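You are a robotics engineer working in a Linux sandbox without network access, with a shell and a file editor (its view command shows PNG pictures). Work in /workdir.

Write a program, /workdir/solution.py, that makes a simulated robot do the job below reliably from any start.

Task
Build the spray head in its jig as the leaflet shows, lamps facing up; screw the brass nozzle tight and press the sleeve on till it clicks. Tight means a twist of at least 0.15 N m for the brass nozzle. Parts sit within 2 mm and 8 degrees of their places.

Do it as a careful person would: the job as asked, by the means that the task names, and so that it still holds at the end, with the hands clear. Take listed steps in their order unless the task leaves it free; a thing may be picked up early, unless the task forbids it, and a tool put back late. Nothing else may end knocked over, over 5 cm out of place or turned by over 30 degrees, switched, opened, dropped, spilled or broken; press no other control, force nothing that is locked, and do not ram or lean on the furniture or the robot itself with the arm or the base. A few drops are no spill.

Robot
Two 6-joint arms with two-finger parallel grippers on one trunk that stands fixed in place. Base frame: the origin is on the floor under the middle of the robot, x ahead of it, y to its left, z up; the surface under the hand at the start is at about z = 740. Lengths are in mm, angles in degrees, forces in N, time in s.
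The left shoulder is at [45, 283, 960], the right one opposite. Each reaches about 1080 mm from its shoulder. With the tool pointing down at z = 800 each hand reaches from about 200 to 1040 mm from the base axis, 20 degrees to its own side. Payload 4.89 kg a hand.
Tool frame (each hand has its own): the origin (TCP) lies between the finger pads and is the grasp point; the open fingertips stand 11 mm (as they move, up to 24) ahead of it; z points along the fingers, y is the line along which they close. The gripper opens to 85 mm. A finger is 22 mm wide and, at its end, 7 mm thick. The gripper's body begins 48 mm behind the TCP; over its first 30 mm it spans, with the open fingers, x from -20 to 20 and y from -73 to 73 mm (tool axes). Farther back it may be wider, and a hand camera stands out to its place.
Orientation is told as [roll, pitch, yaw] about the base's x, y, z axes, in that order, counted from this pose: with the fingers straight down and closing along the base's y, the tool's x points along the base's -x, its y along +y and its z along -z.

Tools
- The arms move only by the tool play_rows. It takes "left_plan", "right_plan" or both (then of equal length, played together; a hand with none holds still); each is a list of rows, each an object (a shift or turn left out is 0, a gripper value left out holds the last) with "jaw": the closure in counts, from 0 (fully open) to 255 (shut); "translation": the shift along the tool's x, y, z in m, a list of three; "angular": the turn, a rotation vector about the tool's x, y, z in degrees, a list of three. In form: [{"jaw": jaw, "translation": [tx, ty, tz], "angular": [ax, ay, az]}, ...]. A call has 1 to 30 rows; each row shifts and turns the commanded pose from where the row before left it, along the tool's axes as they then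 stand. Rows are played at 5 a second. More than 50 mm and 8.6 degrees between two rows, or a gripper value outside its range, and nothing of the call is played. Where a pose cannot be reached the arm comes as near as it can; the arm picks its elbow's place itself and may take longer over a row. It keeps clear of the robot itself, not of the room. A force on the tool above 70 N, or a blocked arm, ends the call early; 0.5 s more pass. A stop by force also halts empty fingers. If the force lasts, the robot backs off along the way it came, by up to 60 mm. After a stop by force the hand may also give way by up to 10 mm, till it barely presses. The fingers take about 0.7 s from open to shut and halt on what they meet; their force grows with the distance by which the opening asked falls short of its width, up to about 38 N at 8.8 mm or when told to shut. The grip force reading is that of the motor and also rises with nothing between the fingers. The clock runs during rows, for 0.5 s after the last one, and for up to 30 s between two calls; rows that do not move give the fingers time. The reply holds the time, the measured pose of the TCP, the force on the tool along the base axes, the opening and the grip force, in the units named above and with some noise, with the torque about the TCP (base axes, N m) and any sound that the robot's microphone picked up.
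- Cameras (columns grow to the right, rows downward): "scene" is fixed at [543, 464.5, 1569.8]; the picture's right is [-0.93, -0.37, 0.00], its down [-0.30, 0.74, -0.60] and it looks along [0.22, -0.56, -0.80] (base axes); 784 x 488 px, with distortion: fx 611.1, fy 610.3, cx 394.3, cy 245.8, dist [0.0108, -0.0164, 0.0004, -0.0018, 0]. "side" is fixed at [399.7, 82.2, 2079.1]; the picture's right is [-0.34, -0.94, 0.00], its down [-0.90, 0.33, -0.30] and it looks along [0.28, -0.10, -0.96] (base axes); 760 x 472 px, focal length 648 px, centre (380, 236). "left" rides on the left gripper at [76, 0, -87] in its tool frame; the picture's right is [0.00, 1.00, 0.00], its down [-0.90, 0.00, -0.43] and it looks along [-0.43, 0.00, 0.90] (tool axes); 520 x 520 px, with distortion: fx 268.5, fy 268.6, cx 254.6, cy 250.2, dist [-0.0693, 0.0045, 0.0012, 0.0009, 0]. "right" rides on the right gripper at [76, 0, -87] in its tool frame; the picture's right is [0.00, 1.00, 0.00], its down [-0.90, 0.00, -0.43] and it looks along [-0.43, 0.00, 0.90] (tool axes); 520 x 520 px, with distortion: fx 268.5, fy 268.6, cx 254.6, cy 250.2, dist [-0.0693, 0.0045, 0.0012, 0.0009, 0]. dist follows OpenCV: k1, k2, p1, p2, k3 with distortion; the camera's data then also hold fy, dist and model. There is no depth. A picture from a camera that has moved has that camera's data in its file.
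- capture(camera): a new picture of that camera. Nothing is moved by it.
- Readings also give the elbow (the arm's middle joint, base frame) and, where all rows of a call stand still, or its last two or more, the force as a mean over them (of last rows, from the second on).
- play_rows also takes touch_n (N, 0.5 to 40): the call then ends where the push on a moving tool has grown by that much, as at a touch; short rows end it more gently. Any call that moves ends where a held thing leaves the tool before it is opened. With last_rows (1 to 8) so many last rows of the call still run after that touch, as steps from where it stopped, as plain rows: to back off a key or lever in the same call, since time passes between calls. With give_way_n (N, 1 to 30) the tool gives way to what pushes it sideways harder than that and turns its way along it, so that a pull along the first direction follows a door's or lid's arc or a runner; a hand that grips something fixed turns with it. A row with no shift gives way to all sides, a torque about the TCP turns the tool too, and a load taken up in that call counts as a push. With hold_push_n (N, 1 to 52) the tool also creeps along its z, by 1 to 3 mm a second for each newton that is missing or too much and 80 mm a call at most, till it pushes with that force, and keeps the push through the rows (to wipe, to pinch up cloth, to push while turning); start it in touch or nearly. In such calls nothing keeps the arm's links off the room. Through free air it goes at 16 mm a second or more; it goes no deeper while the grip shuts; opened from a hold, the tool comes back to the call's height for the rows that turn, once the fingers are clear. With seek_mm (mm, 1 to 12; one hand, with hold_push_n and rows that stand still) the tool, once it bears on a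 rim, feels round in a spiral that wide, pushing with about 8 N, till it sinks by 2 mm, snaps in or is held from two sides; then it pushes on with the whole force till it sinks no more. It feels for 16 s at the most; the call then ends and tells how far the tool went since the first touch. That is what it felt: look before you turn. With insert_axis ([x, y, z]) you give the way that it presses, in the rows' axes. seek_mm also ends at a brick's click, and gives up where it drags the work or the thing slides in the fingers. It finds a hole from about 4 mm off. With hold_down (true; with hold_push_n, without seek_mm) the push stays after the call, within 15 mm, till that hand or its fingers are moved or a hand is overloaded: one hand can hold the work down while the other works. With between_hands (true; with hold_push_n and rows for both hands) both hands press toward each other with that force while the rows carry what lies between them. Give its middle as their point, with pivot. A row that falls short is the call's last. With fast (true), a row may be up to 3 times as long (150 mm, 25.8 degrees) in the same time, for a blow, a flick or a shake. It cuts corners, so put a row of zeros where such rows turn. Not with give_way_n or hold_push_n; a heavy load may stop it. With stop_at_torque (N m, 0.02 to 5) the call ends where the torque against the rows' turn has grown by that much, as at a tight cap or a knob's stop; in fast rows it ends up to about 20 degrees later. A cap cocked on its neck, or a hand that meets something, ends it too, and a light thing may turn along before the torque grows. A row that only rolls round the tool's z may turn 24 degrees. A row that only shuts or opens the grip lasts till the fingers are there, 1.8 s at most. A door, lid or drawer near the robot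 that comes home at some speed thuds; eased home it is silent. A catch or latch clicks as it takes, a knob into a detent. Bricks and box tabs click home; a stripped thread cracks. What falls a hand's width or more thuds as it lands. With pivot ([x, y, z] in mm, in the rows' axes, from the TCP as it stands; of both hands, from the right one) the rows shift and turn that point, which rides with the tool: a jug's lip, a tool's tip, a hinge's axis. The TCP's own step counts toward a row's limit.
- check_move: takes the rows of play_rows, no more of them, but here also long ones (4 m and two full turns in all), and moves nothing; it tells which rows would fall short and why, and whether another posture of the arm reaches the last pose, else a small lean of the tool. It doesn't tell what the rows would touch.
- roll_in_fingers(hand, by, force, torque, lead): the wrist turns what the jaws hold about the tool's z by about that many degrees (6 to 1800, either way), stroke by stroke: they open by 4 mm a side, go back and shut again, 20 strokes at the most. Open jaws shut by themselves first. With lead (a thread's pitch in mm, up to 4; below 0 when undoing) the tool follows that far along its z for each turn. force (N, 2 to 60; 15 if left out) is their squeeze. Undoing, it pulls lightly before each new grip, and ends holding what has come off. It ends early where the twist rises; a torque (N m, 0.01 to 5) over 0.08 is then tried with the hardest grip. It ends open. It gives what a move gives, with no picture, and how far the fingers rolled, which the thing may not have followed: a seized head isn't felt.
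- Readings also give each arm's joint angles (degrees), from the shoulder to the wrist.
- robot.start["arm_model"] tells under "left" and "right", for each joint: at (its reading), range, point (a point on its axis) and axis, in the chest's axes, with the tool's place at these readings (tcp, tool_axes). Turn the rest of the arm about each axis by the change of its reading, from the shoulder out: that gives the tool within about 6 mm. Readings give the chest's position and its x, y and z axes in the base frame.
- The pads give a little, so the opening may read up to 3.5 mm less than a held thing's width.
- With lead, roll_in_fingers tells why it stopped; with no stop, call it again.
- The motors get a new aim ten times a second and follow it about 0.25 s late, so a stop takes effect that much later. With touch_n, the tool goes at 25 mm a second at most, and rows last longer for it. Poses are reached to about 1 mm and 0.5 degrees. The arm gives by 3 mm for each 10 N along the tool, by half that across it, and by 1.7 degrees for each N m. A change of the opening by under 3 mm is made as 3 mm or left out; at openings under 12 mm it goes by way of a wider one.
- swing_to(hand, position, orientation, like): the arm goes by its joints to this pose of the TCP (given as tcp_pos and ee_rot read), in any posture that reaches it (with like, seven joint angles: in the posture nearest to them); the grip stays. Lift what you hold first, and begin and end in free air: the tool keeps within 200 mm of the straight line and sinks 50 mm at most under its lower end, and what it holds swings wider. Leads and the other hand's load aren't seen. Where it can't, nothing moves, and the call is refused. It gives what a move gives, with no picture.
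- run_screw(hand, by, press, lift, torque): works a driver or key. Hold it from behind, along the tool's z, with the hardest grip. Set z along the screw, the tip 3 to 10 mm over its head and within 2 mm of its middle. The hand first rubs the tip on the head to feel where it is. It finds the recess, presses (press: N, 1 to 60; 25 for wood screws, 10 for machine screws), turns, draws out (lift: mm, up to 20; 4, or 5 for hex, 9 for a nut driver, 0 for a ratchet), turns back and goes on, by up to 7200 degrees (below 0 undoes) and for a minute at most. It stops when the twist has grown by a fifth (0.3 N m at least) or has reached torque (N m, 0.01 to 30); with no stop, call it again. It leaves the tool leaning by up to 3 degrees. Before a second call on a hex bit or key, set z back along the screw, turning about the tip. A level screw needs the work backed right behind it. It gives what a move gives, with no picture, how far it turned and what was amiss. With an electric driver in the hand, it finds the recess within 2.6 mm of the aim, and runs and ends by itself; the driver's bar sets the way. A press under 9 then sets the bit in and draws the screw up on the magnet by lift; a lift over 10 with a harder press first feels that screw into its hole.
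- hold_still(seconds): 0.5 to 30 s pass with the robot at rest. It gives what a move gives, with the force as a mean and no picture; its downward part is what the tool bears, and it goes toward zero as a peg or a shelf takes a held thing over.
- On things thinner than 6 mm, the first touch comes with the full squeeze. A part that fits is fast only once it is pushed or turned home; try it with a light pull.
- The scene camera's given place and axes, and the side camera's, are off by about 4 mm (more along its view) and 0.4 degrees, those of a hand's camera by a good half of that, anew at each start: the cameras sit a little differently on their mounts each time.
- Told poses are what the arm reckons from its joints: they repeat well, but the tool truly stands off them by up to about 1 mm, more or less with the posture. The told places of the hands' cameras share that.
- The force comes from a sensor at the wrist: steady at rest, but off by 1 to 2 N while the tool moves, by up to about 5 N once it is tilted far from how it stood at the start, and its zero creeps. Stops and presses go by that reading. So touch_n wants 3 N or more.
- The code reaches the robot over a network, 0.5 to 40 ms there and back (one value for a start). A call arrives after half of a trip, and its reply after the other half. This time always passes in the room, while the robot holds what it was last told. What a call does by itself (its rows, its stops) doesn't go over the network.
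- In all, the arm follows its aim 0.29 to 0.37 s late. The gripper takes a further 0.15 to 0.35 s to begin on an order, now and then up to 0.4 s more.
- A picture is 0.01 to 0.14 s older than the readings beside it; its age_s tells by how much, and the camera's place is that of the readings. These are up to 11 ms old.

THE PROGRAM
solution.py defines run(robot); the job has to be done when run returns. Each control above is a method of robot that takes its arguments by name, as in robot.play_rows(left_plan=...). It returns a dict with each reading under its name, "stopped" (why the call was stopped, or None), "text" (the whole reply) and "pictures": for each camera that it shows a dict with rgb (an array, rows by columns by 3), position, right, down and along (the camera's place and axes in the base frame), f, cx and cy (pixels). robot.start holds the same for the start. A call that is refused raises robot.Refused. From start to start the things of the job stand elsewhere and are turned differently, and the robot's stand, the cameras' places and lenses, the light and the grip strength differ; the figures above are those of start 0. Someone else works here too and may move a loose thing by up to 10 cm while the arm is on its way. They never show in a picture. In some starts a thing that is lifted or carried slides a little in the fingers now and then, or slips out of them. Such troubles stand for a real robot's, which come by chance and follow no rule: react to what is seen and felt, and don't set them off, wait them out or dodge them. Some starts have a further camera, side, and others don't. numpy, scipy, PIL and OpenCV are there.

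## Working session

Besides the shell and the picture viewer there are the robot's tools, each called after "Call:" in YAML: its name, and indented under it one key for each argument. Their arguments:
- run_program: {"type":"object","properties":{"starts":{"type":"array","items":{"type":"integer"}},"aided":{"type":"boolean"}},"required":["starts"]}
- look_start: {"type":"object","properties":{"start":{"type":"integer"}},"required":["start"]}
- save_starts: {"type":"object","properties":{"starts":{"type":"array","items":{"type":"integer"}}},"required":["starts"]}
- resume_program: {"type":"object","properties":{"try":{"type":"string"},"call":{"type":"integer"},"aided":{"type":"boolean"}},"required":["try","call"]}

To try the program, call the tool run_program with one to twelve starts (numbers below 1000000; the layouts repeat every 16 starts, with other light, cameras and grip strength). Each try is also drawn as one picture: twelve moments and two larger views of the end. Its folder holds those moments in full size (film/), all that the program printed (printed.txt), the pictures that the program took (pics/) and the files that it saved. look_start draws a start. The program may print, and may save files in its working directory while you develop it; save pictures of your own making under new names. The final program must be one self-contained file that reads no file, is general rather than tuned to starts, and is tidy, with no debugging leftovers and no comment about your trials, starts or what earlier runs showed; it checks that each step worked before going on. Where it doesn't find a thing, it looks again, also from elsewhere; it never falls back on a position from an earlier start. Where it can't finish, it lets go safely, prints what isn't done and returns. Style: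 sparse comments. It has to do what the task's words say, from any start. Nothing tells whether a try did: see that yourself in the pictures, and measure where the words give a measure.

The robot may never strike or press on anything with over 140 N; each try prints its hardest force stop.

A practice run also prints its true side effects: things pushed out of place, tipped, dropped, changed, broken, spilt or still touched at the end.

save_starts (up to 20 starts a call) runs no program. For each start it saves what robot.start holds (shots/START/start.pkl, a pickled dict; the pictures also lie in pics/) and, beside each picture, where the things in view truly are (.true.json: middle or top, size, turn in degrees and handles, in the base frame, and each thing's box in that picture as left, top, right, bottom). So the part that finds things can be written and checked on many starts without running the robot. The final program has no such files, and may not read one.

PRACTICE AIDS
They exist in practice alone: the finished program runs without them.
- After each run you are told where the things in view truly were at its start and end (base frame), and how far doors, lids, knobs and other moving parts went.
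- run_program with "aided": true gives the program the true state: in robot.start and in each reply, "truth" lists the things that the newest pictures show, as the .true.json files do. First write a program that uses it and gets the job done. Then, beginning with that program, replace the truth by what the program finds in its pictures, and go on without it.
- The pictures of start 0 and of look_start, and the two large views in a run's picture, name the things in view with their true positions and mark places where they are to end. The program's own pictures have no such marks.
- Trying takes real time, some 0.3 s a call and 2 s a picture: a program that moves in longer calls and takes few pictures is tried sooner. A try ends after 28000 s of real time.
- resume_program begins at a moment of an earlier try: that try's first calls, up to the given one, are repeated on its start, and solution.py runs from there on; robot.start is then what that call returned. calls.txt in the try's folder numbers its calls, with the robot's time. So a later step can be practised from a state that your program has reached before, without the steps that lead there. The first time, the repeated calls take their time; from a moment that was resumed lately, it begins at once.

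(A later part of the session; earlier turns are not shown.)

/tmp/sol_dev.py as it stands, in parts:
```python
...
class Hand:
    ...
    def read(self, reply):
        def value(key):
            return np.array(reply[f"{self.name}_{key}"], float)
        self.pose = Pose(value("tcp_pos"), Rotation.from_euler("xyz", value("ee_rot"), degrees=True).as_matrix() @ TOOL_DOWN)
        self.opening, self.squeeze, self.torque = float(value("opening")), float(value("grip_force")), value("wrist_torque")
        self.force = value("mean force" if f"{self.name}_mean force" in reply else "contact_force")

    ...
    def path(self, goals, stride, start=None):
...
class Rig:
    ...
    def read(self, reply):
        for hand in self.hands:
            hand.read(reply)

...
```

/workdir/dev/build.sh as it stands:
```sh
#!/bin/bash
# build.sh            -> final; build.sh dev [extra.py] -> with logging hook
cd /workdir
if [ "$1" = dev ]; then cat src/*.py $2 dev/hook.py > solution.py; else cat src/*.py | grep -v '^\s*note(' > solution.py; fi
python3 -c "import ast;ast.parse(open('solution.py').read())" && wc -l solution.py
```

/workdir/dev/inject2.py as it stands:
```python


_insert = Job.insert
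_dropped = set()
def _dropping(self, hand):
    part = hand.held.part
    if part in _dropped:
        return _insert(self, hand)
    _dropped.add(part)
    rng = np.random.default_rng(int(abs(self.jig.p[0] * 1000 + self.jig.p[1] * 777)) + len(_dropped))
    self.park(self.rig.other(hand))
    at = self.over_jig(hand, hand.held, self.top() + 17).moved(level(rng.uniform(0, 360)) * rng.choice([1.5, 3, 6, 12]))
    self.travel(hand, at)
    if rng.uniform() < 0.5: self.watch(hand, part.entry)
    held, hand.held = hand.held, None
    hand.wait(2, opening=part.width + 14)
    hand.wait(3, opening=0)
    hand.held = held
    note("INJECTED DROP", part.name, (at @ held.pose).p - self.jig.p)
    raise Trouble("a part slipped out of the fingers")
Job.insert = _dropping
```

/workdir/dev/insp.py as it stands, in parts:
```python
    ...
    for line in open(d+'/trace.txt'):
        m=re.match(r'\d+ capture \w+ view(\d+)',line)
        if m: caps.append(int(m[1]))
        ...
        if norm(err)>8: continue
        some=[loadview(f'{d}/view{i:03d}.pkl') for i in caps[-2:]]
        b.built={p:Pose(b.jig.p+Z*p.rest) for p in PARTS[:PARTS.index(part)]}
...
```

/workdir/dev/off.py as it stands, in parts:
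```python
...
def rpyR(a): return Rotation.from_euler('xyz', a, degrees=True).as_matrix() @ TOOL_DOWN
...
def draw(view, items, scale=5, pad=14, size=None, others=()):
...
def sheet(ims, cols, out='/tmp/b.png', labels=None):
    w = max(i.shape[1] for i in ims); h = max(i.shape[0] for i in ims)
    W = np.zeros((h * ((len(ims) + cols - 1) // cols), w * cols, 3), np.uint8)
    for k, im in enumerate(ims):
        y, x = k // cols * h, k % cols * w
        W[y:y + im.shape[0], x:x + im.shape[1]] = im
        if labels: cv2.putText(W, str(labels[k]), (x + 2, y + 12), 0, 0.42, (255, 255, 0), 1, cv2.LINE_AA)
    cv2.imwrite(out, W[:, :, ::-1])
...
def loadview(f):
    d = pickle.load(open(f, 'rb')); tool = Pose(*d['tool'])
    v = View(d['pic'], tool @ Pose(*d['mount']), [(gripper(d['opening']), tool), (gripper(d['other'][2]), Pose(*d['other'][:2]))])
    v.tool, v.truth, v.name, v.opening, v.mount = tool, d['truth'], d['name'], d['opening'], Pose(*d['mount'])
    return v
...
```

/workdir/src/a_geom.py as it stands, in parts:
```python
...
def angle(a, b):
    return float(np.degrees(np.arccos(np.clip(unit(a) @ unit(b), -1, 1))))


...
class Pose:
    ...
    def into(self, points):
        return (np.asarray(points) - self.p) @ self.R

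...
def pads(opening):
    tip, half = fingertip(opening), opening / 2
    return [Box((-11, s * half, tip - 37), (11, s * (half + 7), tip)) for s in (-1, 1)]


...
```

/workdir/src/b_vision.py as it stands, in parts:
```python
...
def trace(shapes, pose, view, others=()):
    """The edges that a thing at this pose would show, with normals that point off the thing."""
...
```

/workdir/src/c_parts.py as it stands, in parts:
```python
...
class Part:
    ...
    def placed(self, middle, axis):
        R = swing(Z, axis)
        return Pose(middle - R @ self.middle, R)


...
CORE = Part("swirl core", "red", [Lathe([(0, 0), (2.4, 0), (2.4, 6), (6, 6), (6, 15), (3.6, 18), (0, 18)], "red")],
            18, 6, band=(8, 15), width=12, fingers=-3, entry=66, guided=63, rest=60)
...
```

```bash
cd /workdir; grep -h "bore\|inspect brass\|inspect head body" runs/018_*/trace.txt | cut -c1-170; grep -n -B4 -A3 "TROUBLE" runs/018_start43/trace.txt | cut -c1-200; grep -h "on work \(strainer\|swirl\)" runs/018_start28/trace.txt
```

```text
   # inspect head body left 0.54 0.9 at [414.  48. 769.] ax [-0.01  0.01  1.  ] err [-1.1  0.7  1.1] -31.37
   #   bore [np.float32(16.875832), np.float32(60.892036)]
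   # inspect brass nozzle right 0.32 0.89 at [ 580. -123.  753.] ax [-0.39  0.92 -0.01] err [-1.   0.4  2.4] 16.74
   # inspect head body left 0.53 0.89 at [969. 186. 770.] ax [-0.  0.  1.] err [-0.1  0.5  2. ] -6.17
   #   bore [np.float32(3.503458), 45]
   # inspect brass nozzle right 0.39 0.92 at [ 914. -125.  753.] ax [ 1.   -0.06 -0.01] err [ 0.5 -0.1  1.7] 10.63
   #   bore [np.float32(94.35286), 45]
   # inspect brass nozzle right 0.06 0.17 at [ 923. -104.  772.] ax [-0.77  0.02  0.64] err [ -2.7 -42.9  20.3] 10.53
   #   bore [45, np.float32(65.1193)]
   # inspect brass nozzle right 0.4 0.86 at [926. -61. 753.] ax [-0.68  0.73  0.02] err [-0.4  0.2  0.9] 14.31
   # inspect head body left 0.56 0.91 at [719. 101. 769.] ax [-0.  0.  1.] err [0.  0.2 1.3] -15.27
   #   bore [np.float32(21.669636), np.float32(63.19843)]
   # inspect brass nozzle right 0.43 0.93 at [ 852. -160.  761.] ax [ 0.14 -0.99  0.  ] err [-0.8  0.   2. ] 8.86
   # inspect head body left 0.56 0.9 at [933. 100. 770.] ax [-0.01  0.    1.  ] err [-0.2  0.4  1.5] -11.84
   #   bore [np.float32(10.541278), np.float32(94.60305)]
   # inspect brass nozzle right 0.36 0.88 at [ 881. -161.  759.] ax [-0.39  0.92  0.  ] err [-1.6  0.7  0.1] 8.48
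223-127 t243.6 play_rows  r n5 [906.3, -124.2, 807.8] [0.0, -14.7, -3.5] F[0.5, -0.3, 0.0] T[0.07, 0.07, 0.01] o38.0 g0.1
224-128 t244.8 play_rows {'touch_n': 8} r n3 [906.0, -125.1, 802.0] [0.2, -14.3, -3.1] F[0.2, 0.5, -0.1] T[-0.06, 0.04, -0.01] o38.0 g0.0
225-129 capture right view053
226-   # pregrasp right 3.28 35 0.0 0.0 [5.5  2.62 0.  ] at [ 920. -122.  753.] ax [ 1.   -0.06 -0.01] err [ -6.  -61.5   0.7]
227:   # TROUBLE the brass nozzle is no longer where it was
228-130 t246.1 play_rows  r n2 [906.4, -124.7, 817.2] [0.2, -14.3, -3.1] F[0.8, 0.0, -0.6] T[0.01, 0.1, -0.02] o38.0 g0.1
229-131 t247.8 play_rows  r n5 [876.9, -30.7, 855.2] [-0.2, -20.0, 10.3] F[0.9, -0.3, 0.1] T[0.06, 0.14, 0.02] o85.1 g0.1
230-132 capture right view054
   #   on work strainer 0.41 0.94 69 [ 0.75 -0.19 40.87] [-0.01  0.01] [793.0, 818.0] 0 165.0
   #   on work swirl core 0.49 1.0 47 [ 0.78 -0.02 59.59] [ 0.01 -0.  ] [812.0, 830.0] 0 180.0
```

```bash
cd /workdir; dev/build.sh dev dev/inject2.py
```

```text
1687 solution.py
```

Call:
run_program:
  starts: [32,35,46,41]
  aided: true

```text
start 32: the program ran to its end; ended at 1026 s after 411 calls; force stops 0; side effects: none; picture: runs/019_start32/film.png
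truly, at the start (base frame, mm): head body middle [729.0, -52.0, 768.0], turned 79.0 degrees; lamp ring middle [761.0, 179.0, 760.0], turned -99.0 degrees; lens ring middle [844.0, 245.0, 756.0], turned -99.0 degrees; strainer middle [778.0, 76.0, 752.0], turned 70.0 degrees; swirl core middle [810.0, -115.0, 746.0], turned 82.0 degrees; brass nozzle middle [698.0, 75.0, 751.0], turned 128.0 degrees; head sleeve middle [630.0, -372.0, 759.0], turned -121.0 degrees; kitting board middle [802.0, 211.0, 752.0], turned -99.0 degrees; kitting board middle [708.0, -173.0, 747.0], turned -87.0 degrees
truly, at the end (base frame, mm): head body middle [833.0, -5.0, 780.0], turned 90.0 degrees; lamp ring middle [834.0, -5.0, 786.0], turned -93.0 degrees; lens ring middle [834.0, -5.0, 792.0], turned -129.0 degrees; strainer middle [833.0, -5.0, 805.0], turned -1.0 degrees; swirl core middle [834.0, -5.0, 821.0], turned -22.0 degrees; brass nozzle middle [833.0, -5.0, 818.0], turned 136.0 degrees; head sleeve middle [833.0, -5.0, 800.0], turned -100.0 degrees; kitting board middle [708.0, -173.0, 747.0], turned -87.0 degrees; kitting board middle [802.0, 211.0, 752.0], turned -99.0 degrees
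Setback: a part slipped out of the fingers.
Setback: a part slipped out of the fingers.
Setback: a part slipped out of the fingers.
Setback: the lens ring does not go in.
Setback: a part slipped out of the fingers.
Setback: a part slipped out of the fingers.
Setback: the fingers did not get hold of the swirl core.
Setback: the fingers did not get hold of the swirl core.
Setback: the swirl core is no longer where it was.
Setback: a part slipped out of the fingers.
Setback: a part slipped out of the fingers.
The spray head is built.

start 35: the program ran to its end; ended at 864 s after 373 calls; force stops 0; side effects: none; picture: runs/019_start35/film.png
truly, at the start (base frame, mm): head body middle [839.0, 128.0, 768.0], turned 63.0 degrees; lamp ring middle [681.0, 158.0, 760.0], turned -85.0 degrees; lens ring middle [747.0, 242.0, 756.0], turned -85.0 degrees; strainer middle [676.0, 42.0, 752.0], turned 111.0 degrees; swirl core middle [870.0, 6.0, 749.0], turned -90.0 degrees; brass nozzle middle [797.0, -304.0, 751.0], turned -53.0 degrees; head sleeve middle [626.0, -86.0, 763.0], turned 132.0 degrees; kitting board middle [702.0, -149.0, 747.0], turned -103.0 degrees; kitting board middle [714.0, 199.0, 752.0], turned -85.0 degrees
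truly, at the end (base frame, mm): head body middle [783.0, -5.0, 780.0], turned -90.0 degrees; lamp ring middle [783.0, -5.0, 786.0], turned 91.0 degrees; lens ring middle [784.0, -5.0, 792.0], turned -179.0 degrees; strainer middle [783.0, -5.0, 805.0], turned 129.0 degrees; swirl core middle [783.0, -5.0, 821.0], turned 110.0 degrees; brass nozzle middle [783.0, -5.0, 818.0], turned -166.0 degrees; head sleeve middle [783.0, -5.0, 800.0], turned -164.0 degrees; kitting board middle [714.0, 199.0, 752.0], turned -85.0 degrees; kitting board middle [702.0, -149.0, 747.0], turned -103.0 degrees
Setback: a part slipped out of the fingers.
Setback: a part slipped out of the fingers.
Setback: a part slipped out of the fingers.
Setback: a part slipped out of the fingers.
Setback: a part slipped out of the fingers.
Setback: the work in the jig is not seen as it was left.
Setback: a part slipped out of the fingers.
Setback: a part slipped out of the fingers.
The spray head is built.

start 46: the program ran to its end; ended at 1006 s after 425 calls; force stops 0; side effects: none; picture: runs/019_start46/film.png
truly, at the start (base frame, mm): head body middle [811.0, 161.0, 768.0], turned 21.0 degrees; lamp ring middle [648.0, 66.0, 760.0], turned -89.0 degrees; lens ring middle [719.0, 145.0, 756.0], turned -89.0 degrees; strainer middle [684.0, 5.0, 752.0], turned -164.0 degrees; swirl core middle [697.0, -379.0, 749.0], turned 11.0 degrees; brass nozzle middle [887.0, -119.0, 751.0], turned -98.0 degrees; head sleeve middle [597.0, -147.0, 759.0], turned -161.0 degrees; kitting board middle [684.0, 104.0, 752.0], turned -89.0 degrees; kitting board middle [783.0, -230.0, 747.0], turned -90.0 degrees
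truly, at the end (base frame, mm): head body middle [783.0, -55.0, 780.0], turned -89.0 degrees; lamp ring middle [783.0, -55.0, 786.0], turned 45.0 degrees; lens ring middle [783.0, -55.0, 792.0], turned 23.0 degrees; strainer middle [783.0, -55.0, 805.0], turned 29.0 degrees; swirl core middle [782.0, -55.0, 821.0], turned -106.0 degrees; brass nozzle middle [783.0, -55.0, 818.0], turned 124.0 degrees; head sleeve middle [783.0, -55.0, 800.0], turned -151.0 degrees; kitting board middle [783.0, -230.0, 747.0], turned -90.0 degrees; kitting board middle [684.0, 105.0, 752.0], turned -89.0 degrees
Setback: a part slipped out of the fingers.
Setback: a part slipped out of the fingers.
Setback: a part slipped out of the fingers.
Setback: the fingers did not get hold of the strainer.
Setback: the fingers did not get hold of the strainer.
Setback: a part slipped out of the fingers.
Setback: a part slipped out of the fingers.
Setback: the swirl core does not go in.
Setback: a part slipped out of the fingers.
Setback: a part slipped out of the fingers.
Setback: a part slipped out of the fingers.
The spray head is built.

start 41: the program ran to its end; ended at 1570 s after 671 calls; force stops 0; side effects: none; picture: runs/019_start41/film.png
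truly, at the start (base frame, mm): head body middle [650.0, 67.0, 768.0], turned -20.0 degrees; lamp ring middle [815.0, 116.0, 760.0], turned -76.0 degrees; lens ring middle [866.0, 209.0, 756.0], turned -76.0 degrees; strainer middle [711.0, 144.0, 752.0], turned 111.0 degrees; swirl core middle [581.0, -133.0, 749.0], turned -88.0 degrees; brass nozzle middle [893.0, -115.0, 751.0], turned 12.0 degrees; head sleeve middle [879.0, -22.0, 759.0], turned -44.0 degrees; kitting board middle [840.0, 162.0, 752.0], turned -76.0 degrees; kitting board middle [783.0, -180.0, 747.0], turned -90.0 degrees
truly, at the end (base frame, mm): head body middle [783.0, -5.0, 780.0], turned 180.0 degrees; lamp ring middle [783.0, -5.0, 786.0], turned -45.0 degrees; lens ring middle [784.0, -5.0, 792.0], turned -59.0 degrees; strainer middle [783.0, -5.0, 805.0], turned 85.0 degrees; swirl core middle [783.0, -5.0, 821.0], turned -12.0 degrees; brass nozzle middle [783.0, -5.0, 818.0], turned 99.0 degrees; head sleeve middle [783.0, -5.0, 800.0], turned 63.0 degrees; kitting board middle [783.0, -180.0, 747.0], turned -90.0 degrees
Setback: a part slipped out of the fingers.
Setback: a part slipped out of the fingers.
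Setback: a part slipped out of the fingers.
Setback: a part slipped out of the fingers.
Setback: a part slipped out of the fingers.
Setback: the swirl core is no longer where it was.
Setback: the fingers did not get hold of the swirl core.
Setback: a part slipped out of the fingers.
Setback: a part slipped out of the fingers.
Setback: the work in the jig is not seen as it was left.
Setback: the work in the jig is not seen as it was left.
Setback: the swirl core does not go in.
Setback: a part slipped out of the fingers.
Setback: the swirl core is not seen in its place.
Setback: the work in the jig is not seen as it was left.
Setback: a part slipped out of the fingers.
The spray head is built.
```

```bash
cd /workdir; python3 - <<'E'
import pickle,glob
for d in sorted(glob.glob('runs/019_*')):
    t=pickle.load(open(sorted(glob.glob(d+'/view*.pkl'))[-1],'rb'))['truth']
    print(d,{k.split()[0]:(v['tilt'],v['foot_top_z'][0]) for k,v in t.items() if k.split()[0] in('lamp','lens','strainer','swirl','brass')})
E
grep -n "#" runs/019_start41/trace.txt | grep -v "sight\|lowered\|pregrasp\|gripped\|# grip\|bore" | awk '/INJECTED DROP swirl/{p=1} p' | cut -c1-190 | head -90
```

```text
runs/019_start32 {'lamp': (0, 784.0), 'lens': (180, 788.0), 'strainer': (0, 793.0), 'swirl': (0, 812.0), 'brass': (0, 797.0)}
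runs/019_start35 {'lamp': (0, 784.0), 'lens': (180, 788.0), 'strainer': (0, 793.0), 'swirl': (0, 812.0), 'brass': (0, 797.0)}
runs/019_start41 {'lamp': (0, 784.0), 'lens': (180, 788.0), 'strainer': (0, 793.0), 'swirl': (0, 812.0), 'brass': (0, 797.0)}
runs/019_start46 {'lamp': (0, 784.0), 'lens': (180, 788.0), 'strainer': (0, 793.0), 'swirl': (0, 812.0), 'brass': (0, 797.0)}
383:   # INJECTED DROP swirl core [-4.1   4.41 83.  ]
384:   # TROUBLE a part slipped out of the fingers
392:   #   on work swirl core 0.03 0.11 64 [-2.08 -0.94 58.03] [-0. -0.] [738.0, 754.0] 90 30.0
393:   #   on work swirl core 0.02 0.16 74 [-1.36 -1.7  62.81] [-0.31 -0.02] [738.0, 754.0] 90 30.0
399:   # inspect swirl core right None None None 20.99
400:   # search swirl core [(0.42, 0.91)] at [709.  91. 746.] ax [-0.5   0.86  0.04] err [-0.1  0.4  0.2]
406:   # inspect swirl core left 0.4 0.92 at [709.  90. 747.] ax [-0.5   0.86  0.01] err [-0.3 -0.6  1.2] -16.24
422:   #   held 0.34 0.86 57 off [-0.45  0.26 -2.05] [-0.07  3.74  0.37] rel [-1.91  1.77 80.64] [ 0.07 -0.  ]
429:   #   held 0.32 0.78 45 off [-1.9   0.64  0.78] [ 1.2   4.63 -0.01] rel [ 0.62  0.46 70.41] [ 0.08 -0.02]
438:   #   on work swirl core 0.46 1.0 47 [ 0.36 -0.16 59.59] [ 0.   -0.01] [812.0, 830.0] 0 -173.0
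445:   # inspect brass nozzle right 0.39 0.9 at [ 893. -115.  753.] ax [ 0.53 -0.85  0.01] err [ 0.1 -0.3  1.5] 11.39
458:   # INJECTED DROP brass nozzle [ 5.87  1.36 95.  ]
459:   # TROUBLE a part slipped out of the fingers
467:   #   on work brass nozzle 0.01 0.04 171 [-0.89  1.81 47.52] [-0.   -0.01] [737.0, 766.0] 90 7.0
468:   #   on work brass nozzle 0.03 0.11 161 [-2.65  0.41 59.5 ] [-0.25 -0.22] [737.0, 766.0] 90 7.0
474:   # inspect brass nozzle right None None None 20.47
475:   # search brass nozzle [(0.46, 0.98)] at [949.  19. 755.] ax [ 0.11 -0.99  0.01] err [-4.5 -3.3  3.7]
482:   # inspect brass nozzle left 0.36 0.87 at [954.  21. 753.] ax [ 0.1  -1.    0.01] err [-0.4 -0.9  1.5] -16.39
484:   # move grip 24.95
493:   # set down brass nozzle -30.08 -30.08 [594.  48. 740.]
504:   # inspect brass nozzle left 0.33 0.89 at [592.  45. 752.] ax [0.39 0.92 0.  ] err [-0.6  0.2  0.3] -23.43
520:   #   held 0.47 0.8 95 off [ 1.1 -1.  -1.6] [0.63 2.18 0.02] rel [ 0.3   1.33 93.69] [ 0.04 -0.01]
523:   # TROUBLE the work in the jig is not seen as it was left
524:   # set down brass nozzle 42.96 42.96 [594.  48. 740.]
539:   #   on work swirl core 0.02 0.08 62 [-0.34 -0.17 58.98] [0. 0.] [738.0, 754.0] 90 140.0
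540:   #   on work swirl core 0.02 0.12 74 [-2.52 -1.58 62.62] [-0.23 -0.25] [738.0, 754.0] 90 140.0
546:   # inspect swirl core right 0.04 0.24 at [745.  -1. 757.] ax [ 0.73  0.4  -0.56] err [96.9 71.5 10.8] 21.74
547:   # search swirl core [(0.45, 0.92)] at [648. -72. 747.] ax [0.63 0.77 0.01] err [-0.2  0.7  0.6]
552:   # inspect swirl core right 0.48 0.93 at [648. -72. 747.] ax [0.64 0.77 0.03] err [-0.2  0.6  0.6] 19.29
568:   #   held 0.26 0.67 48 off [-1.73  0.05  1.1 ] [-0.61  0.47 -0.01] rel [-1.57  0.13 84.35] [0.01 0.01]
575:   #   held 0.28 0.73 45 off [ 0.14 -0.07 -0.18] [ 0.42  1.94 -0.02] rel [-0.27  0.04 69.37] [ 0.03 -0.  ]
578:   #   CAUGHT swirl core
584:   #   held 0.26 0.7 43 off [-0.21  0.21  0.1 ] [0.   1.27 0.02] rel [ 0.69  0.45 71.68] [ 0.03 -0.  ]
587:   #   CAUGHT swirl core
593:   #   held 0.2 0.69 48 off [-0.51 -0.06 -0.33] [-0.28  0.69  0.01] rel [-1.8  -0.41 71.71] [0.01 0.  ]
596:   #   CAUGHT swirl core
602:   #   held 0.22 0.77 47 off [ 0.42 -0.09  0.37] [-0.83 -0.05  0.  ] rel [-0.01 -0.27 70.78] [-0.    0.02]
605:   #   CAUGHT swirl core
611:   # TROUBLE the work in the jig is not seen as it was left
612:   # set down swirl core 33.59 33.59 [ 556. -118.  740.]
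625:   #   on work strainer 0.02 0.03 60 [-0.99  0.   39.36] [ 0. -0.] [736.0, 755.0] 82 -165.0
626:   #   on work strainer 0.03 0.13 91 [-3.62  2.39 43.66] [ 0.22 -0.29] [736.0, 755.0] 82 -165.0
632:   # inspect strainer right 0.18 0.37 at [729.  -3. 750.] ax [ 0.05  1.   -0.07] err [166.4 132.5   3.6] 21.77
633:   # search strainer [(0.45, 0.89)] at [814.  37. 760.] ax [ 0.78  0.03 -0.63] err [250.6 173.4  13.6]
639:   # inspect strainer left 0.13 0.24 at [825.  47. 751.] ax [ 0.41  0.8  -0.43] err [262.  183.3   4.6] -17.79
640:   # search strainer [(0.17, 0.45)] at [763. -20. 770.] ax [ 0.6  -0.6  -0.53] err [199.7 116.4  24.1]
646:   # inspect strainer right 0.15 0.44 at [761. -19. 769.] ax [ 0.69 -0.54 -0.48] err [198.  116.6  22.9] 20.13
647:   # search strainer [(0.31, 0.72), (0.33, 0.67), (0.27, 0.5)] at [796.  13. 770.] ax [ 0.77 -0.17 -0.62] err [232.9 148.6  23.8]
655:   # search head sleeve [(0.59, 0.97)] at [897. -57. 760.] ax [-0.76 -0.65  0.  ] err [-0.4 -0.8  1. ]
656:   # search brass nozzle [(0.36, 0.82)] at [591.  42. 753.] ax [0.41 0.91 0.01] err [0.4 0.2 1.5]
657:   # search swirl core [(0.44, 0.94)] at [ 556. -116.  747.] ax [0.1  0.1  0.99] err [-0.8  2.1  1.3]
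658:   # search strainer [(0.32, 0.82), (0.27, 0.56), (0.3, 0.57), (0.24, 0.58), (0.22, 0.46)] at [ 563. -136.  747.] ax [-0.29  0.95  0.1 ] err [-0.2  0.2  0.8]
664:   # inspect strainer right 0.33 0.78 at [ 563. -135.  747.] ax [-0.44  0.85  0.3 ] err [-0.4  1.1  0.6] 16.05
680:   #   held 0.41 0.91 78 off [-2.42 -1.36  1.32] [-7.47 12.65  0.22] rel [-1.4  -0.14 74.06] [0.22 0.13]
688:   #   held 0.35 0.8 84 off [-0.79 -0.23 -0.34] [-2.8   7.05  0.09] rel [-0.55 -0.79 72.66] [0.12 0.05]
695:   #   held 0.32 0.77 88 off [1.05 0.67 0.04] [ 1.15 -2.54 -0.16] rel [ 0.75  0.48 60.01] [-0.04 -0.02]
704:   #   on work strainer 0.5 0.95 59 [-0.25 -0.65 40.99] [-0.    0.01] [793.0, 818.0] 0 86.0
711:   # inspect swirl core right 0.43 0.91 at [ 551. -116.  746.] ax [-0.44  0.9   0.02] err [-0.3  0.   0.3] 18.19
727:   #   held 0.27 0.49 68 off [ 1.    1.04 -0.29] [-1.56  1.87 -0.01] rel [ 1.93  0.62 82.83] [0.04 0.03]
734:   #   held 0.31 0.54 67 off [ 0.24  0.16 -0.37] [0.2  0.71 0.  ] rel [ 0.65  0.52 69.31] [ 0.01 -0.  ]
737:   #   CAUGHT swirl core
743:   #   held 0.3 0.55 67 off [-0.84 -0.4  -0.02] [-0.21  0.76  0.01] rel [-1.6  -0.13 71.23] [ 0.01 -0.  ]
746:   #   CAUGHT swirl core
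752:   #   held 0.3 0.54 67 off [ 0.84  0.31 -0.01] [ 0.63 -0.98 -0.  ] rel [ 0.34  0.08 71.24] [-0.01 -0.01]
755:   #   CAUGHT swirl core
761:   #   held 0.29 0.53 77 off [ 1.58  0.21 -0.07] [-2.76 -1.4   0.02] rel [ 3.    0.56 71.3 ] [-0.02  0.05]
764:   #   CAUGHT swirl core
770:   #   held 0.3 0.5 74 off [-1.19  0.04  0.05] [ 2.47  1.63 -0.01] rel [-1.95 -0.28 71.28] [ 0.03 -0.04]
773:   #   CAUGHT swirl core
779:   #   held 0.31 0.54 68 off [-0.44 -0.55  0.24] [0.03 0.71 0.01] rel [-1.49 -1.02 71.33] [ 0.01 -0.  ]
782:   #   CAUGHT swirl core
788:   #   held 0.3 0.55 65 off [-0.57 -0.07  0.07] [-0.29  0.03  0.  ] rel [ 0.67  0.54 71.23] [0.   0.01]
791:   #   CAUGHT swirl core
797:   #   held 0.31 0.54 69 off [0.25 0.38 0.04] [ 0.44 -0.09  0.  ] rel [-1.1   0.77 71.15] [ 0.   -0.01]
800:   #   CAUGHT swirl core
802:   # TROUBLE the swirl core does not go in
803:   # set down swirl core 41.34 41.34 [ 514. -224.  740.]
806:   # TROUBLE a part slipped out of the fingers
812:   # inspect swirl core right 0.01 0.0 at [ 506. -231.  759.] ax [ 0.57  0.35 -0.74] err [  6.1 -59.9  13.4] 7.61
813:   # search swirl core [(0.49, 0.95)] at [ 500. -171.  747.] ax [-0.01  1.    0.02] err [-0.4  0.4  1.2]
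818:   # inspect swirl core right 0.47 0.99 at [ 499. -170.  747.] ax [ 0.    1.   -0.01] err [-0.6  0.6  1.1] 14.19
834:   #   held 0.27 0.49 68 off [2.39 1.6  0.38] [-1.06  2.33 -0.  ] rel [ 2.11  0.86 83.29] [0.04 0.01]
841:   #   held 0.29 0.51 71 off [ 0.55  0.35 -0.64] [-0.12  1.23 -0.01] rel [ 0.85  0.93 68.92] [0.02 0.01]
844:   #   CAUGHT swirl core
850:   #   held 0.27 0.5 82 off [ 1.92  0.35 -0.03] [-1.94 -1.93  0.01] rel [ 2.58  0.79 70.97] [-0.04  0.03]
853:   #   CAUGHT swirl core
859:   #   held 0.26 0.49 81 off [0.26 0.34 0.03] [ 0.8  -0.48 -0.04] rel [ 0.23  0.1  70.72] [-0.   -0.01]
868:   #   on work swirl core 0.02 0.06 62 [-0.93  0.32 59.24] [0. 0.] [740.0, 758.0] 180 14.0
869:   #   on work swirl core 0.02 0.15 92 [-2.54  3.73 65.99] [-0.26 -0.19] [740.0, 758.0] 180 14.0
870:   # TROUBLE the swirl core is not seen in its place
```

```bash
cd /workdir; T=runs/019_start41/trace.txt; for l in 552 575 611 711 727 818 834; do head -$l $T | grep capture | tail -2 | awk '{printf $4" "}'; echo $l; done; cat dev/show.py; grep -n "#" $T | sed -n '/^870/,$p' | grep -v "sight\|lowered\|pregrasp\|gripped\|# grip\|bore" | cut -c1-170 | head -30
```

```text
view114 view115 552
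view119 view120 575
view127 view128 611
view152 view153 711
view155 view156 727
view175 view176 818
view178 view179 834
exec(open('/workdir/dev/off.py').read())
# show.py run x,y,z half_mm size cols idx...
d=sys.argv[1]; c=np.array(eval(sys.argv[2]),float); half=float(sys.argv[3]); size=int(sys.argv[4]); cols=int(sys.argv[5]); ims=[]
for i in sys.argv[6:]:
    v=loadview(f'/workdir/runs/{d}/view{int(i):03d}.pkl'); q=v.project(c[None])[0]; r=half*v.scale(c)
    M=np.array([[-2*r/size,0,q[0]+r],[0,-2*r/size,q[1]+r]])
    ims.append(cv2.warpAffine(np.clip(v.image,0,255).astype(np.uint8),M,(size,size),flags=cv2.INTER_CUBIC|cv2.WARP_INVERSE_MAP))
sheet(ims,cols,labels=sys.argv[6:])
870:   # TROUBLE the swirl core is not seen in its place
878:   #   on work swirl core 0.02 0.06 62 [-1.94 -0.83 58.02] [-0.  0.] [740.0, 758.0] 180 14.0
879:   #   on work swirl core 0.02 0.21 73 [-2.73 -1.04 62.66] [-0.23 -0.25] [740.0, 758.0] 180 14.0
885:   # inspect swirl core right 0.05 0.26 at [736.  -6. 756.] ax [ 0.14 -0.59  0.79] err [123.4  33.7   7.1] 21.77
886:   # search swirl core [] []
894:   # search head sleeve [(0.56, 0.96)] at [897. -57. 760.] ax [0.76 0.65 0.01] err [-0.3 -0.6  1.1]
895:   # search brass nozzle [(0.4, 0.88)] at [591.  42. 752.] ax [0.41 0.91 0.01] err [0.4 0.3 1.4]
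896:   # search swirl core [(0.48, 0.93)] at [613. -40. 748.] ax [-0.02  0.05  1.  ] err [-0.1 -0.4 -1.4]
902:   # inspect swirl core right 0.47 0.94 at [613. -40. 747.] ax [-0.07  0.01  1.  ] err [-0.2 -0.1 -2.4] 22.94
918:   #   held 0.36 0.93 29 off [-1.67  0.03  2.96] [ 3.12  0.73 -0.29] rel [-2.3  -0.08 85.74] [ 0.01 -0.05]
925:   #   held 0.25 0.73 41 off [-0.1   1.22 -2.39] [0.87 3.67 0.02] rel [ 0.42  1.25 68.18] [ 0.07 -0.02]
928:   #   CAUGHT swirl core
934:   #   held 0.3 0.9 21 off [3.37 0.82 3.74] [  7.44 -26.06   1.83] rel [ 3.56  0.93 72.79] [-0.44 -0.13]
937:   #   CAUGHT swirl core
941:   # TROUBLE the work in the jig is not seen as it was left
942:   # set down swirl core 114.55 24.55 [ 560. -130.  740.]
955:   #   on work strainer 0.44 0.98 64 [ 0.78  0.29 40.71] [-0.01  0.  ] [793.0, 818.0] 0 85.0
963:   # search head sleeve [(0.59, 0.97)] at [897. -57. 760.] ax [-0.76 -0.65  0.  ] err [-0.3 -0.7  1.1]
964:   # search brass nozzle [(0.35, 0.75)] at [589.  38. 752.] ax [-0.41 -0.91 -0.04] err [-1.6 -4.2  1. ]
965:   # search swirl core [(0.43, 0.97)] at [ 561. -121.  746.] ax [-0.1   0.16  0.98] err [ 0.7 -2.5 -0.5]
971:   # inspect swirl core right 0.44 0.96 at [ 561. -119.  746.] ax [ 0.05 -1.    0.07] err [0.5 0.1 0.2] 17.51
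987:   #   held 0.43 0.9 62 off [ 0.19 -0.22 -0.63] [-5.56  5.05  0.05] rel [-0.12 -1.61 82.18] [0.09 0.1 ]
994:   #   held 0.35 0.87 63 off [-0.42 -0.27 -0.65] [-0.37 -0.38 -0.01] rel [ 0.44  0.39 69.77] [-0.    0.01]
1003:   #   on work swirl core 0.47 1.0 56 [ 0.68  0.81 60.05] [-0.01  0.01] [812.0, 830.0] 0 -11.0
1011:   # search head sleeve [(0.59, 0.97)] at [897. -57. 760.] ax [0.76 0.65 0.  ] err [-0.2 -0.5  1. ]
1012:   # search brass nozzle [(0.37, 0.78)] at [590.  38. 752.] ax [-0.42 -0.91 -0.05] err [-1.3 -4.2  0.6]
1019:   # inspect brass nozzle left 0.3 0.87 at [590.  42. 752.] ax [0.4  0.92 0.02] err [-0.7  0.2  1.3] -23.97
1035:   #   held 0.48 0.81 94 off [ 0.63 -0.72 -1.34] [ 1.03  3.32 -0.02] rel [ 0.89  1.02 93.55] [ 0.06 -0.02]
1044:   #   held 0.39 0.87 114 off [ 0.12 -0.14  0.22] [-1.01 -3.16  3.85] rel [ 0.37  0.1  60.3 ] [-0.06  0.01]
1053:   #   on work brass nozzle 0.42 0.89 174 [-0.12  0.19 49.16] [-0.01 -0.01] [801.0, 843.0] 0 114.0
```

```bash
cd /workdir; export OMP_NUM_THREADS=1; R=019_start41; python3 dev/show.py $R "(551,-116,746)" 20 200 2 152 153; cp /tmp/b.png /tmp/b1.png; python3 dev/show.py $R "(499,-170,746)" 20 200 2 175 176; cp /tmp/b.png /tmp/b2.png; python3 dev/show.py $R "(783,-5,828)" 35 300 4 119 120 127 128 155 156 178 179; python3 - <<'E'
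from PIL import Image
W=Image.new('RGB',(1200,800)); W.paste(Image.open('/tmp/b1.png'),(0,0)); W.paste(Image.open('/tmp/b2.png'),(400,0)); W.paste(Image.open('/tmp/b.png'),(0,200)); W.save('/tmp/b.png')
E
```

```text
(no output)
```

View /tmp/b.png

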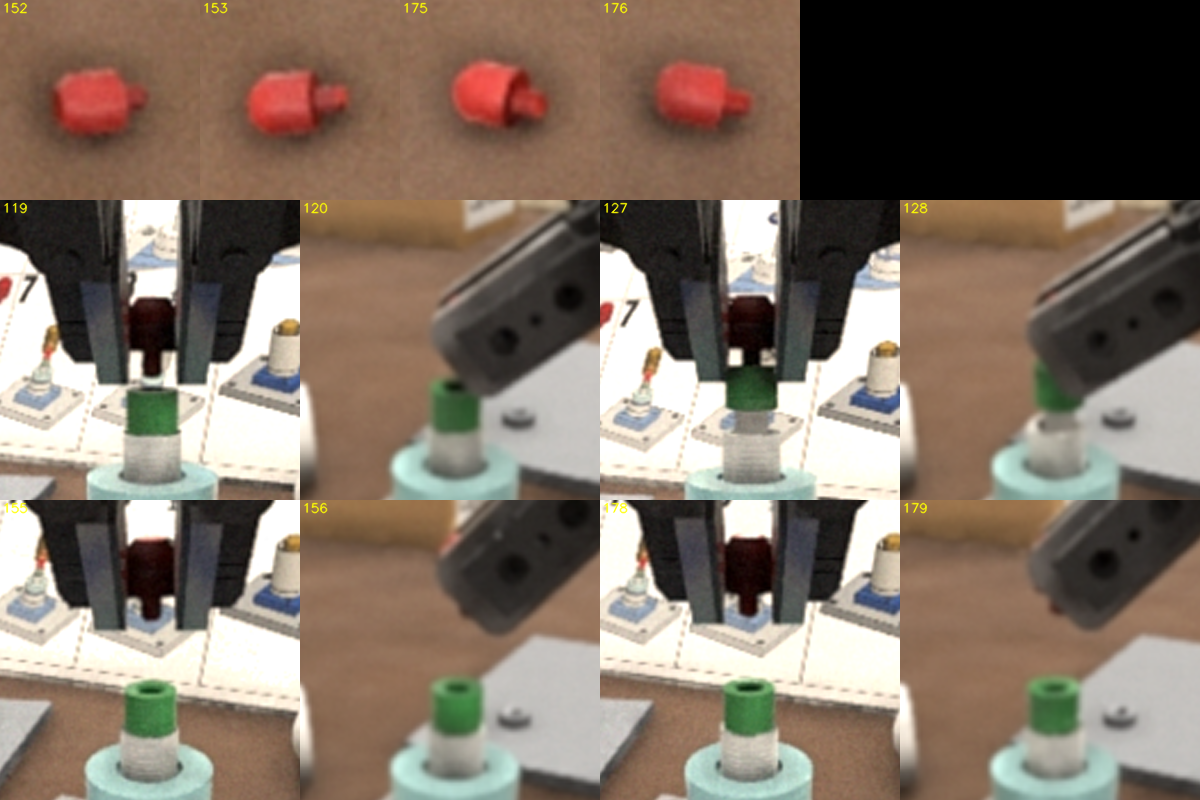

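```bash
cd /workdir; sed -n '553,580p;712,738p' runs/019_start41/trace.txt | grep -v "capture" | cut -c1-200; grep -h -A16 "inspect swirl core.* ax \[.*[ -]0\.0*[0-9]* *\] " runs/01[2-8]_*/trace.txt | grep "gripped\|# grip" | head
```

```text
   # grip 6.22
345 t788.1 play_rows  r n13 [668.4, -47.0, 810.4] [-0.1, 35.9, 50.1] F[-0.6, -0.1, 1.3] T[0.15, -0.13, 0.01] o28.1 g0.1
346 t789.6 play_rows {'touch_n': 8} r n4 [669.3, -47.8, 795.9] [-0.1, 35.9, 50.0] F[-1.1, -0.2, 1.7] T[0.19, -0.2, 0.03] o28.1 g0.0
   # pregrasp right 6.22 35 0.42 1.0 [-0.72 -0.21  0.  ] at [647. -73. 747.] ax [0.64 0.77 0.03] err [-0.9  0.4  0.6]
348 t792.2 play_rows {'touch_n': 6} r n9 [654.4, -63.7, 767.7] [0.2, 36.2, 50.6] F[-0.5, -0.1, 1.3] T[0.14, -0.11, 0.0] o28.1 g0.1
349 t793.7 play_rows  r n2 [654.4, -63.7, 767.7] [0.2, 36.2, 50.6] F[-0.7, 0.1, 1.5] T[0.13, -0.13, 0.02] o12.0 g42.7
   # gripped 12.0 42.7 0.18
350 t795.2 play_rows  r n4 [654.4, -63.6, 798.1] [0.3, 36.2, 50.6] F[-0.6, -0.2, 0.8] T[0.12, -0.1, 0.0] o12.0 g42.4
351 t799.7 play_rows  r n18 [764.0, -12.4, 856.4] [-0.4, -52.0, 20.9] F[-2.5, -1.4, -1.3] T[0.1, -0.26, 0.17] o12.0 g42.3
352 t803.1 play_rows  l n13 [746.3, 65.8, 864.9] [-0.4, -34.6, -64.0] F[-1.2, 0.1, 0.4] T[0.03, -0.08, 0.07] o84.8 g0.0
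   #   sight 117 0.51 0.98 46 [-1.71 -0.1   0.6 ]
   #   sight 118 0.37 0.94 34 [-1.   -1.25  0.43]
   #   held 0.26 0.67 48 off [-1.73  0.05  1.1 ] [-0.61  0.47 -0.01] rel [-1.57  0.13 84.35] [0.01 0.01]
355 t806.0 play_rows {'touch_n': 5} r n6 [765.2, -12.6, 841.4] [0.1, -52.6, 20.5] F[-2.3, -1.9, -1.9] T[0.17, -0.29, 0.22] o12.0 g43.1
   #   lowered 70 69.55 -0.1 False
   #   sight 119 0.36 0.85 34 [-0.78 -0.38  0.74]
   #   sight 120 0.32 1.0 16 [-1.38 -1.6   0.31]
   #   held 0.28 0.73 45 off [ 0.14 -0.07 -0.18] [ 0.42  1.94 -0.02] rel [-0.27  0.04 69.37] [ 0.03 -0.  ]
358 t809.3 play_rows {'touch_n': 5} r n9 [765.0, -13.1, 837.8] [-1.4, -54.6, 21.7] F[-2.6, -1.4, -0.7] T[0.14, -0.32, 0.18] o12.0 g42.4 STOP stopped in row 7 (right hand): touch EXTRA {'stopped in row
   #   lowered 58.5 66.46 1.2 True
   #   CAUGHT swirl core
359 t810.6 play_rows  r n3 [765.0, -12.5, 843.1] [-1.1, -54.1, 21.5] F[-2.8, -1.8, -2.2] T[0.18, -0.36, 0.19] o12.0 g42.8
   # grip 5.33
440 t1033.7 play_rows  r n20 [534.5, -83.4, 810.7] [-0.2, 43.8, 116.0] F[-3.0, -0.9, 0.8] T[0.16, -0.22, 0.31] o28.1 g0.0
441 t1035.4 play_rows {'touch_n': 8} r n5 [534.2, -83.3, 791.9] [-0.2, 43.8, 116.0] F[-3.2, -1.1, 1.0] T[0.2, -0.23, 0.33] o28.1 g0.1
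   # pregrasp right 5.33 35 0.38 0.84 [-1.91 -1.37  0.  ] at [ 549. -117.  746.] ax [-0.44  0.9   0.02] err [-2.2 -1.4  0.3]
443 t1038.1 play_rows {'touch_n': 6} r n9 [543.0, -105.7, 767.1] [-0.2, 43.8, 116.0] F[-3.4, -1.0, 0.9] T[0.19, -0.24, 0.35] o28.1 g0.0
444 t1039.8 play_rows  r n2 [543.1, -105.7, 767.1] [0.4, 43.6, 116.4] F[-3.7, -1.3, 0.8] T[0.21, -0.28, 0.38] o12.0 g43.4
   # gripped 12.0 43.4 -0.26
445 t1041.3 play_rows  r n4 [543.1, -105.8, 796.7] [0.4, 43.6, 116.4] F[-3.2, -1.0, 0.1] T[0.11, -0.26, 0.32] o12.0 g42.6
446 t1046.3 play_rows  r n21 [765.0, -12.2, 857.7] [-0.4, -45.0, 20.8] F[-2.2, -2.1, -1.9] T[0.2, -0.3, 0.21] o12.0 g43.4
447 t1049.7 play_rows  l n13 [749.8, 67.0, 864.4] [0.1, -35.0, -64.1] F[-1.8, 0.3, 0.2] T[0.03, -0.15, 0.09] o84.8 g0.1
   #   sight 155 0.48 1.0 42 [-1.53 -0.03  0.44]
   #   sight 156 0.39 0.93 42 [-1.5  -1.43  0.42]
   #   held 0.27 0.49 68 off [ 1.    1.04 -0.29] [-1.56  1.87 -0.01] rel [ 1.93  0.62 82.83] [0.04 0.03]
450 t1052.8 play_rows {'touch_n': 5} r n6 [762.5, -13.6, 843.5] [1.0, -47.4, 19.9] F[-1.9, -1.6, -1.2] T[0.12, -0.21, 0.2] o12.0 g42.8
   #   lowered 70 69.68 0.6 False
   #   sight 157 0.48 0.95 40 [-1.03 -0.46  0.61]
   #   sight 158 0.42 0.97 37 [-1.38 -0.98  0.59]
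   #   held 0.31 0.54 67 off [ 0.24  0.16 -0.37] [0.2  0.71 0.  ] rel [ 0.65  0.52 69.31] [ 0.01 -0.  ]
453 t1056.0 play_rows {'touch_n': 5} r n9 [760.9, -13.7, 839.0] [0.6, -48.6, 20.2] F[-2.0, -1.5, 0.8] T[0.11, -0.21, 0.17] o12.0 g42.4 STOP stopped in row 8 (right hand): touch EXTRA {'stopped in row 
   #   lowered 58.5 65.29 2.0 True
   #   CAUGHT swirl core
454 t1057.3 play_rows  r n3 [761.0, -13.8, 845.0] [0.6, -48.5, 20.2] F[-2.1, -1.5, -1.6] T[0.14, -0.24, 0.17] o12.0 g42.9
   # grip 3.59
   # gripped 12.0 34.9 -0.02
   # grip 3.65
   # gripped 11.9 34.9 0.03
   # grip 7.79
   # grip 7.31
   # gripped 11.9 31.9 -0.02
   # grip 6.97
   # gripped 12.0 30.8 -0.24
   # grip 7.57
```

```bash
cd /workdir; for d in runs/01[2-9]_*; do [ -f $d/trace.txt ] && echo $d $(grep -h "CAUGHT" $d/trace.txt | awk '{print $NF}' | sort | uniq -c | tr -s ' \n' ' '); done | awk 'NF>1'; ls -d runs/01[2-9]_* | wc -l; cat > solution.py <<'E'
import numpy as np
from scipy.spatial.transform import Rotation
def run(robot):
    s = robot.start
    R = Rotation.from_euler('xyz', s['right_ee_rot'], degrees=True).as_matrix() @ np.diag([-1., 1, -1])
    print(s['right_tcp_pos'], s['right_ee_rot'])
    robot.capture(camera='left')
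    r = robot.play_rows(right_plan=[{}] * 3, hold_push_n=6, seek_mm=3, insert_axis=(R.T @ [0, 0, -1]).tolist())
    print({k: r[k] for k in r if k.startswith('right_') or k in ('t', 'stopped')}); print(r['text'][:600])
    robot.capture(camera='left'); robot.capture(camera='right')
    r = robot.play_rows(right_plan=[{'jaw': 184}, {}])
    r = robot.play_rows(right_plan=[{'translation': [0, 0, -0.015]}] * 3)
    r = robot.capture(camera='left'); print([t for t in r['truth'] if t['name'] in ('swirl core', 'strainer')])
E
```

```text
runs/012_start12 1 ring
runs/013_start16 3 body 1 core
runs/013_start17 1 sleeve
runs/013_start20 6 body 1 sleeve
runs/013_start22 1 sleeve
runs/013_start23 1 body
runs/015_start33 1 sleeve
runs/018_start49 1 sleeve
runs/019_start32 8 ring
runs/019_start35 2 core
runs/019_start41 16 core
runs/019_start46 8 core
39
```

Call:
resume_program:
  try: "019_start41"
  call: 453
  aided: true

```text
start 41: the program ran to its end; ended at 1077 s after 7 calls; force stops 0; side effects: none; picture: runs/020_start41/film.png
truly, at the start (base frame, mm): head body middle [650.0, 67.0, 768.0], turned -20.0 degrees; lamp ring middle [815.0, 116.0, 760.0], turned -76.0 degrees; lens ring middle [866.0, 209.0, 756.0], turned -76.0 degrees; strainer middle [711.0, 144.0, 752.0], turned 111.0 degrees; swirl core middle [581.0, -133.0, 749.0], turned -88.0 degrees; brass nozzle middle [893.0, -115.0, 751.0], turned 12.0 degrees; head sleeve middle [879.0, -22.0, 759.0], turned -44.0 degrees; kitting board middle [840.0, 162.0, 752.0], turned -76.0 degrees; kitting board middle [783.0, -180.0, 747.0], turned -90.0 degrees
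truly, at the end (base frame, mm): head body middle [783.0, -5.0, 780.0], turned -180.0 degrees; lamp ring middle [783.0, -5.0, 786.0], turned -45.0 degrees; lens ring middle [783.0, -5.0, 792.0], turned -59.0 degrees; strainer middle [784.0, -6.0, 805.0], turned 87.0 degrees; swirl core middle [779.0, -7.0, 827.0], turned -107.0 degrees; brass nozzle middle [591.0, 42.0, 751.0], turned 157.0 degrees; head sleeve middle [897.0, -56.0, 759.0], turned -49.0 degrees; kitting board middle [840.0, 162.0, 752.0], turned -76.0 degrees; kitting board middle [783.0, -180.0, 747.0], turned -90.0 degrees; leaflet middle [1064.0, 74.0, 873.0], turned -92.0 degrees
[761.1, -13.7, 839.3] [0.6, -48.6, 20.2]
{'stopped': None, 't': 1073.3, 'right_tcp_pos': [762.8, -14.3, 838.9], 'right_ee_rot': [0.8, -48.9, 20.3], 'right_contact_force': [-3.2, -0.8, 4.2], 'right_mean force': [-2.6, -1.82, 4.36], 'right_wrist_torque': [0.19, -0.32, 0.18], 'right_opening': 12.0, 'right_grip_force': 42.6, 'right_joint angles': [20.2, 49.0, 0.0, 94.9, 192.8, 89.1, -0.1], 'right_elbow': [358.0, -302.8, 1239.0]}
t: 1073.3
left_tcp_pos: [749.7, 66.9, 865.5]
left_ee_rot: [0.1, -34.9, -64.2]
left_contact_force: [-1.7, 0.5, 0.3]
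left_mean force: [-1.61, 0.28, 0.25]
left_wrist_torque: [0.01, -0.13, 0.1]
left_opening: 84.8
left_grip_force: 0.0
left_joint angles: [8.4, 39.5, 0.0, 92.2, 153.2, 61.8, -50.2]
left_elbow: [326.0, 374.2, 1288.1]
right_tcp_pos: [762.8, -14.3, 838.9]
right_ee_rot: [0.8, -48.9, 20.3]
right_contact_force: [-3.2, -0.8, 4.2]
right_mean force: [-2.6, -1.82, 4.36]
right_wrist_torque: [0.19, -0.32, 0.18]
right_opening: 12.0
right_grip_force: 42.6
right_joint angles: [20.2, 49.0, 0.0, 94.9,
[{'name': 'strainer', 'centre': [784.0, -6.0, 805.0], 'size': [12.0, 12.0, 25.0], 'yaw': 87.0, 'tilt': 0, 'foot_top_z': [793.0, 818.0]}, {'name': 'swirl core', 'centre': [779.0, -7.0, 827.0], 'size': [12.0, 12.0, 18.0], 'yaw': -107.0, 'tilt': 0, 'foot_top_z': [818.0, 836.0]}]
```

```bash
cd /workdir; cat > /tmp/t4.py <<'E'
exec(open('/workdir/dev/off.py').read())
import re
ims=[];labels=[]
for d in sorted(glob.glob('runs/01[2-9]_*')):
    if not os.path.exists(d+'/trace.txt'): continue
    caps=[]; state=0
    for line in open(d+'/trace.txt'):
        m=re.match(r'\d+ capture \w+ view(\d+)',line)
        if m: caps.append(int(m[1]))
        if '# inspect' in line: state=1 if 'swirl core' in line else 0
        if state==1 and '# pregrasp' in line: pre=loadview(f'{d}/view{caps[-1]:03d}.pkl'); pl=line
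        m=re.match(r'\d+ t.* [lr] n2 \[(.*?)\] \[(.*?)\] .* o1[12]\.\d g',line)
        if state==1 and m: G=Pose(np.array(eval(m[1])),rpyR(eval(m[2]))); state=2
        if state==2 and '#   held' in line:
            state=0
            own,w=[loadview(f'{d}/view{i:03d}.pkl') for i in caps[-2:]]
            if angle(own.tool.axis,-Z)<20: continue
            t=own.truth['swirl core']; c=np.array(t['centre'],float); c0=np.array(pre.truth['swirl core']['centre'],float)
            print(d[5:],caps[-2],'pitch %.0f'%angle(own.tool.axis,-Z),'in tool at grasp',G.into(c0).round(1),'at jig',own.tool.into(c).round(1),'tilt',t['tilt'],line[11:26], pl[pl.index('err'):-1])
            for v in (own,w):
                v.blockers=[]; ims.append(draw(v,[(CORE.shapes,CORE.placed(c,Z)),(pads(12),own.tool)],size=200,pad=4))
                labels.append(f'{d[5:8]}{d[14:]} {caps[-2]}')
sheet(ims[-24:],6,labels=labels[-24:])
E
OMP_NUM_THREADS=1 python3 /tmp/t4.py
```

```text
013_start16 56 pitch 45 in tool at grasp [-5.  -1.9 23.7] at jig [-2.6  0.3 19.3] tilt 1  0.3 0.66 50 of err [-0.  -2.   0.6]
015_start33 83 pitch 44 in tool at grasp [-5.9 -0.9 27. ] at jig [-5.9  0.3 27.8] tilt 7  0.32 0.89 70 o err [-0.3 -2.7  1.4]
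015_start38 72 pitch 45 in tool at grasp [-5.1  1.3 23.6] at jig [-4.2  0.4 22.6] tilt 2  0.39 0.85 54 o err [ 1.1 -0.1  0.6]
015_start44 75 pitch 45 in tool at grasp [-4.1  0.2 25.2] at jig [-3.6  0.1 25.6] tilt 2  0.42 0.9 52 of err [-0.4 -0.5  0.7]
016_start39 87 pitch 45 in tool at grasp [-3.2  0.2 25.6] at jig [-2.7  0.4 26.3] tilt 2  0.43 0.92 65 o err [-1.1 -1.5  1. ]
019_start32 114 pitch 52 in tool at grasp [-6.  -2.7 26.4] at jig [-6.5 -0.4 25.5] tilt 4  0.42 0.86 71 o err [-2.8  0.5  0.9]
019_start35 100 pitch 44 in tool at grasp [-4.8 -1.7 24.4] at jig [-3.  -0.4 23.3] tilt 2  0.44 0.87 61 o err [1.6 1.1 1.2]
019_start41 88 pitch 45 in tool at grasp [-2.5  0.7 25.4] at jig [-0.2  1.4 25.2] tilt 1  0.34 0.86 57 o err [-0.7  1.7  1.2]
019_start41 117 pitch 52 in tool at grasp [-3.7 -1.  24.2] at jig [-1.   0.3 20.6] tilt 3  0.26 0.67 48 o err [-0.9  0.4  0.6]
019_start41 155 pitch 45 in tool at grasp [-5.3 -2.7 24. ] at jig [-2.1  0.2 22. ] tilt 2  0.27 0.49 68 o err [-2.2 -1.4  0.3]
019_start41 178 pitch 45 in tool at grasp [-4.1 -1.2 25. ] at jig [-1.9  0.3 21.8] tilt 1  0.27 0.49 68 o err [-1.5  0.2  1.1]
019_start41 215 pitch 45 in tool at grasp [-3.3 -1.5 24.8] at jig [-3.5 -0.4 25. ] tilt 6  0.43 0.9 62 of err [ 1.5 -1.3  0.2]
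019_start46 119 pitch 52 in tool at grasp [-5.7  0.2 25.8] at jig [-5.8 -0.1 25.7] tilt 2  0.32 0.85 62 o err [-0.7  0.4  0.9]
```

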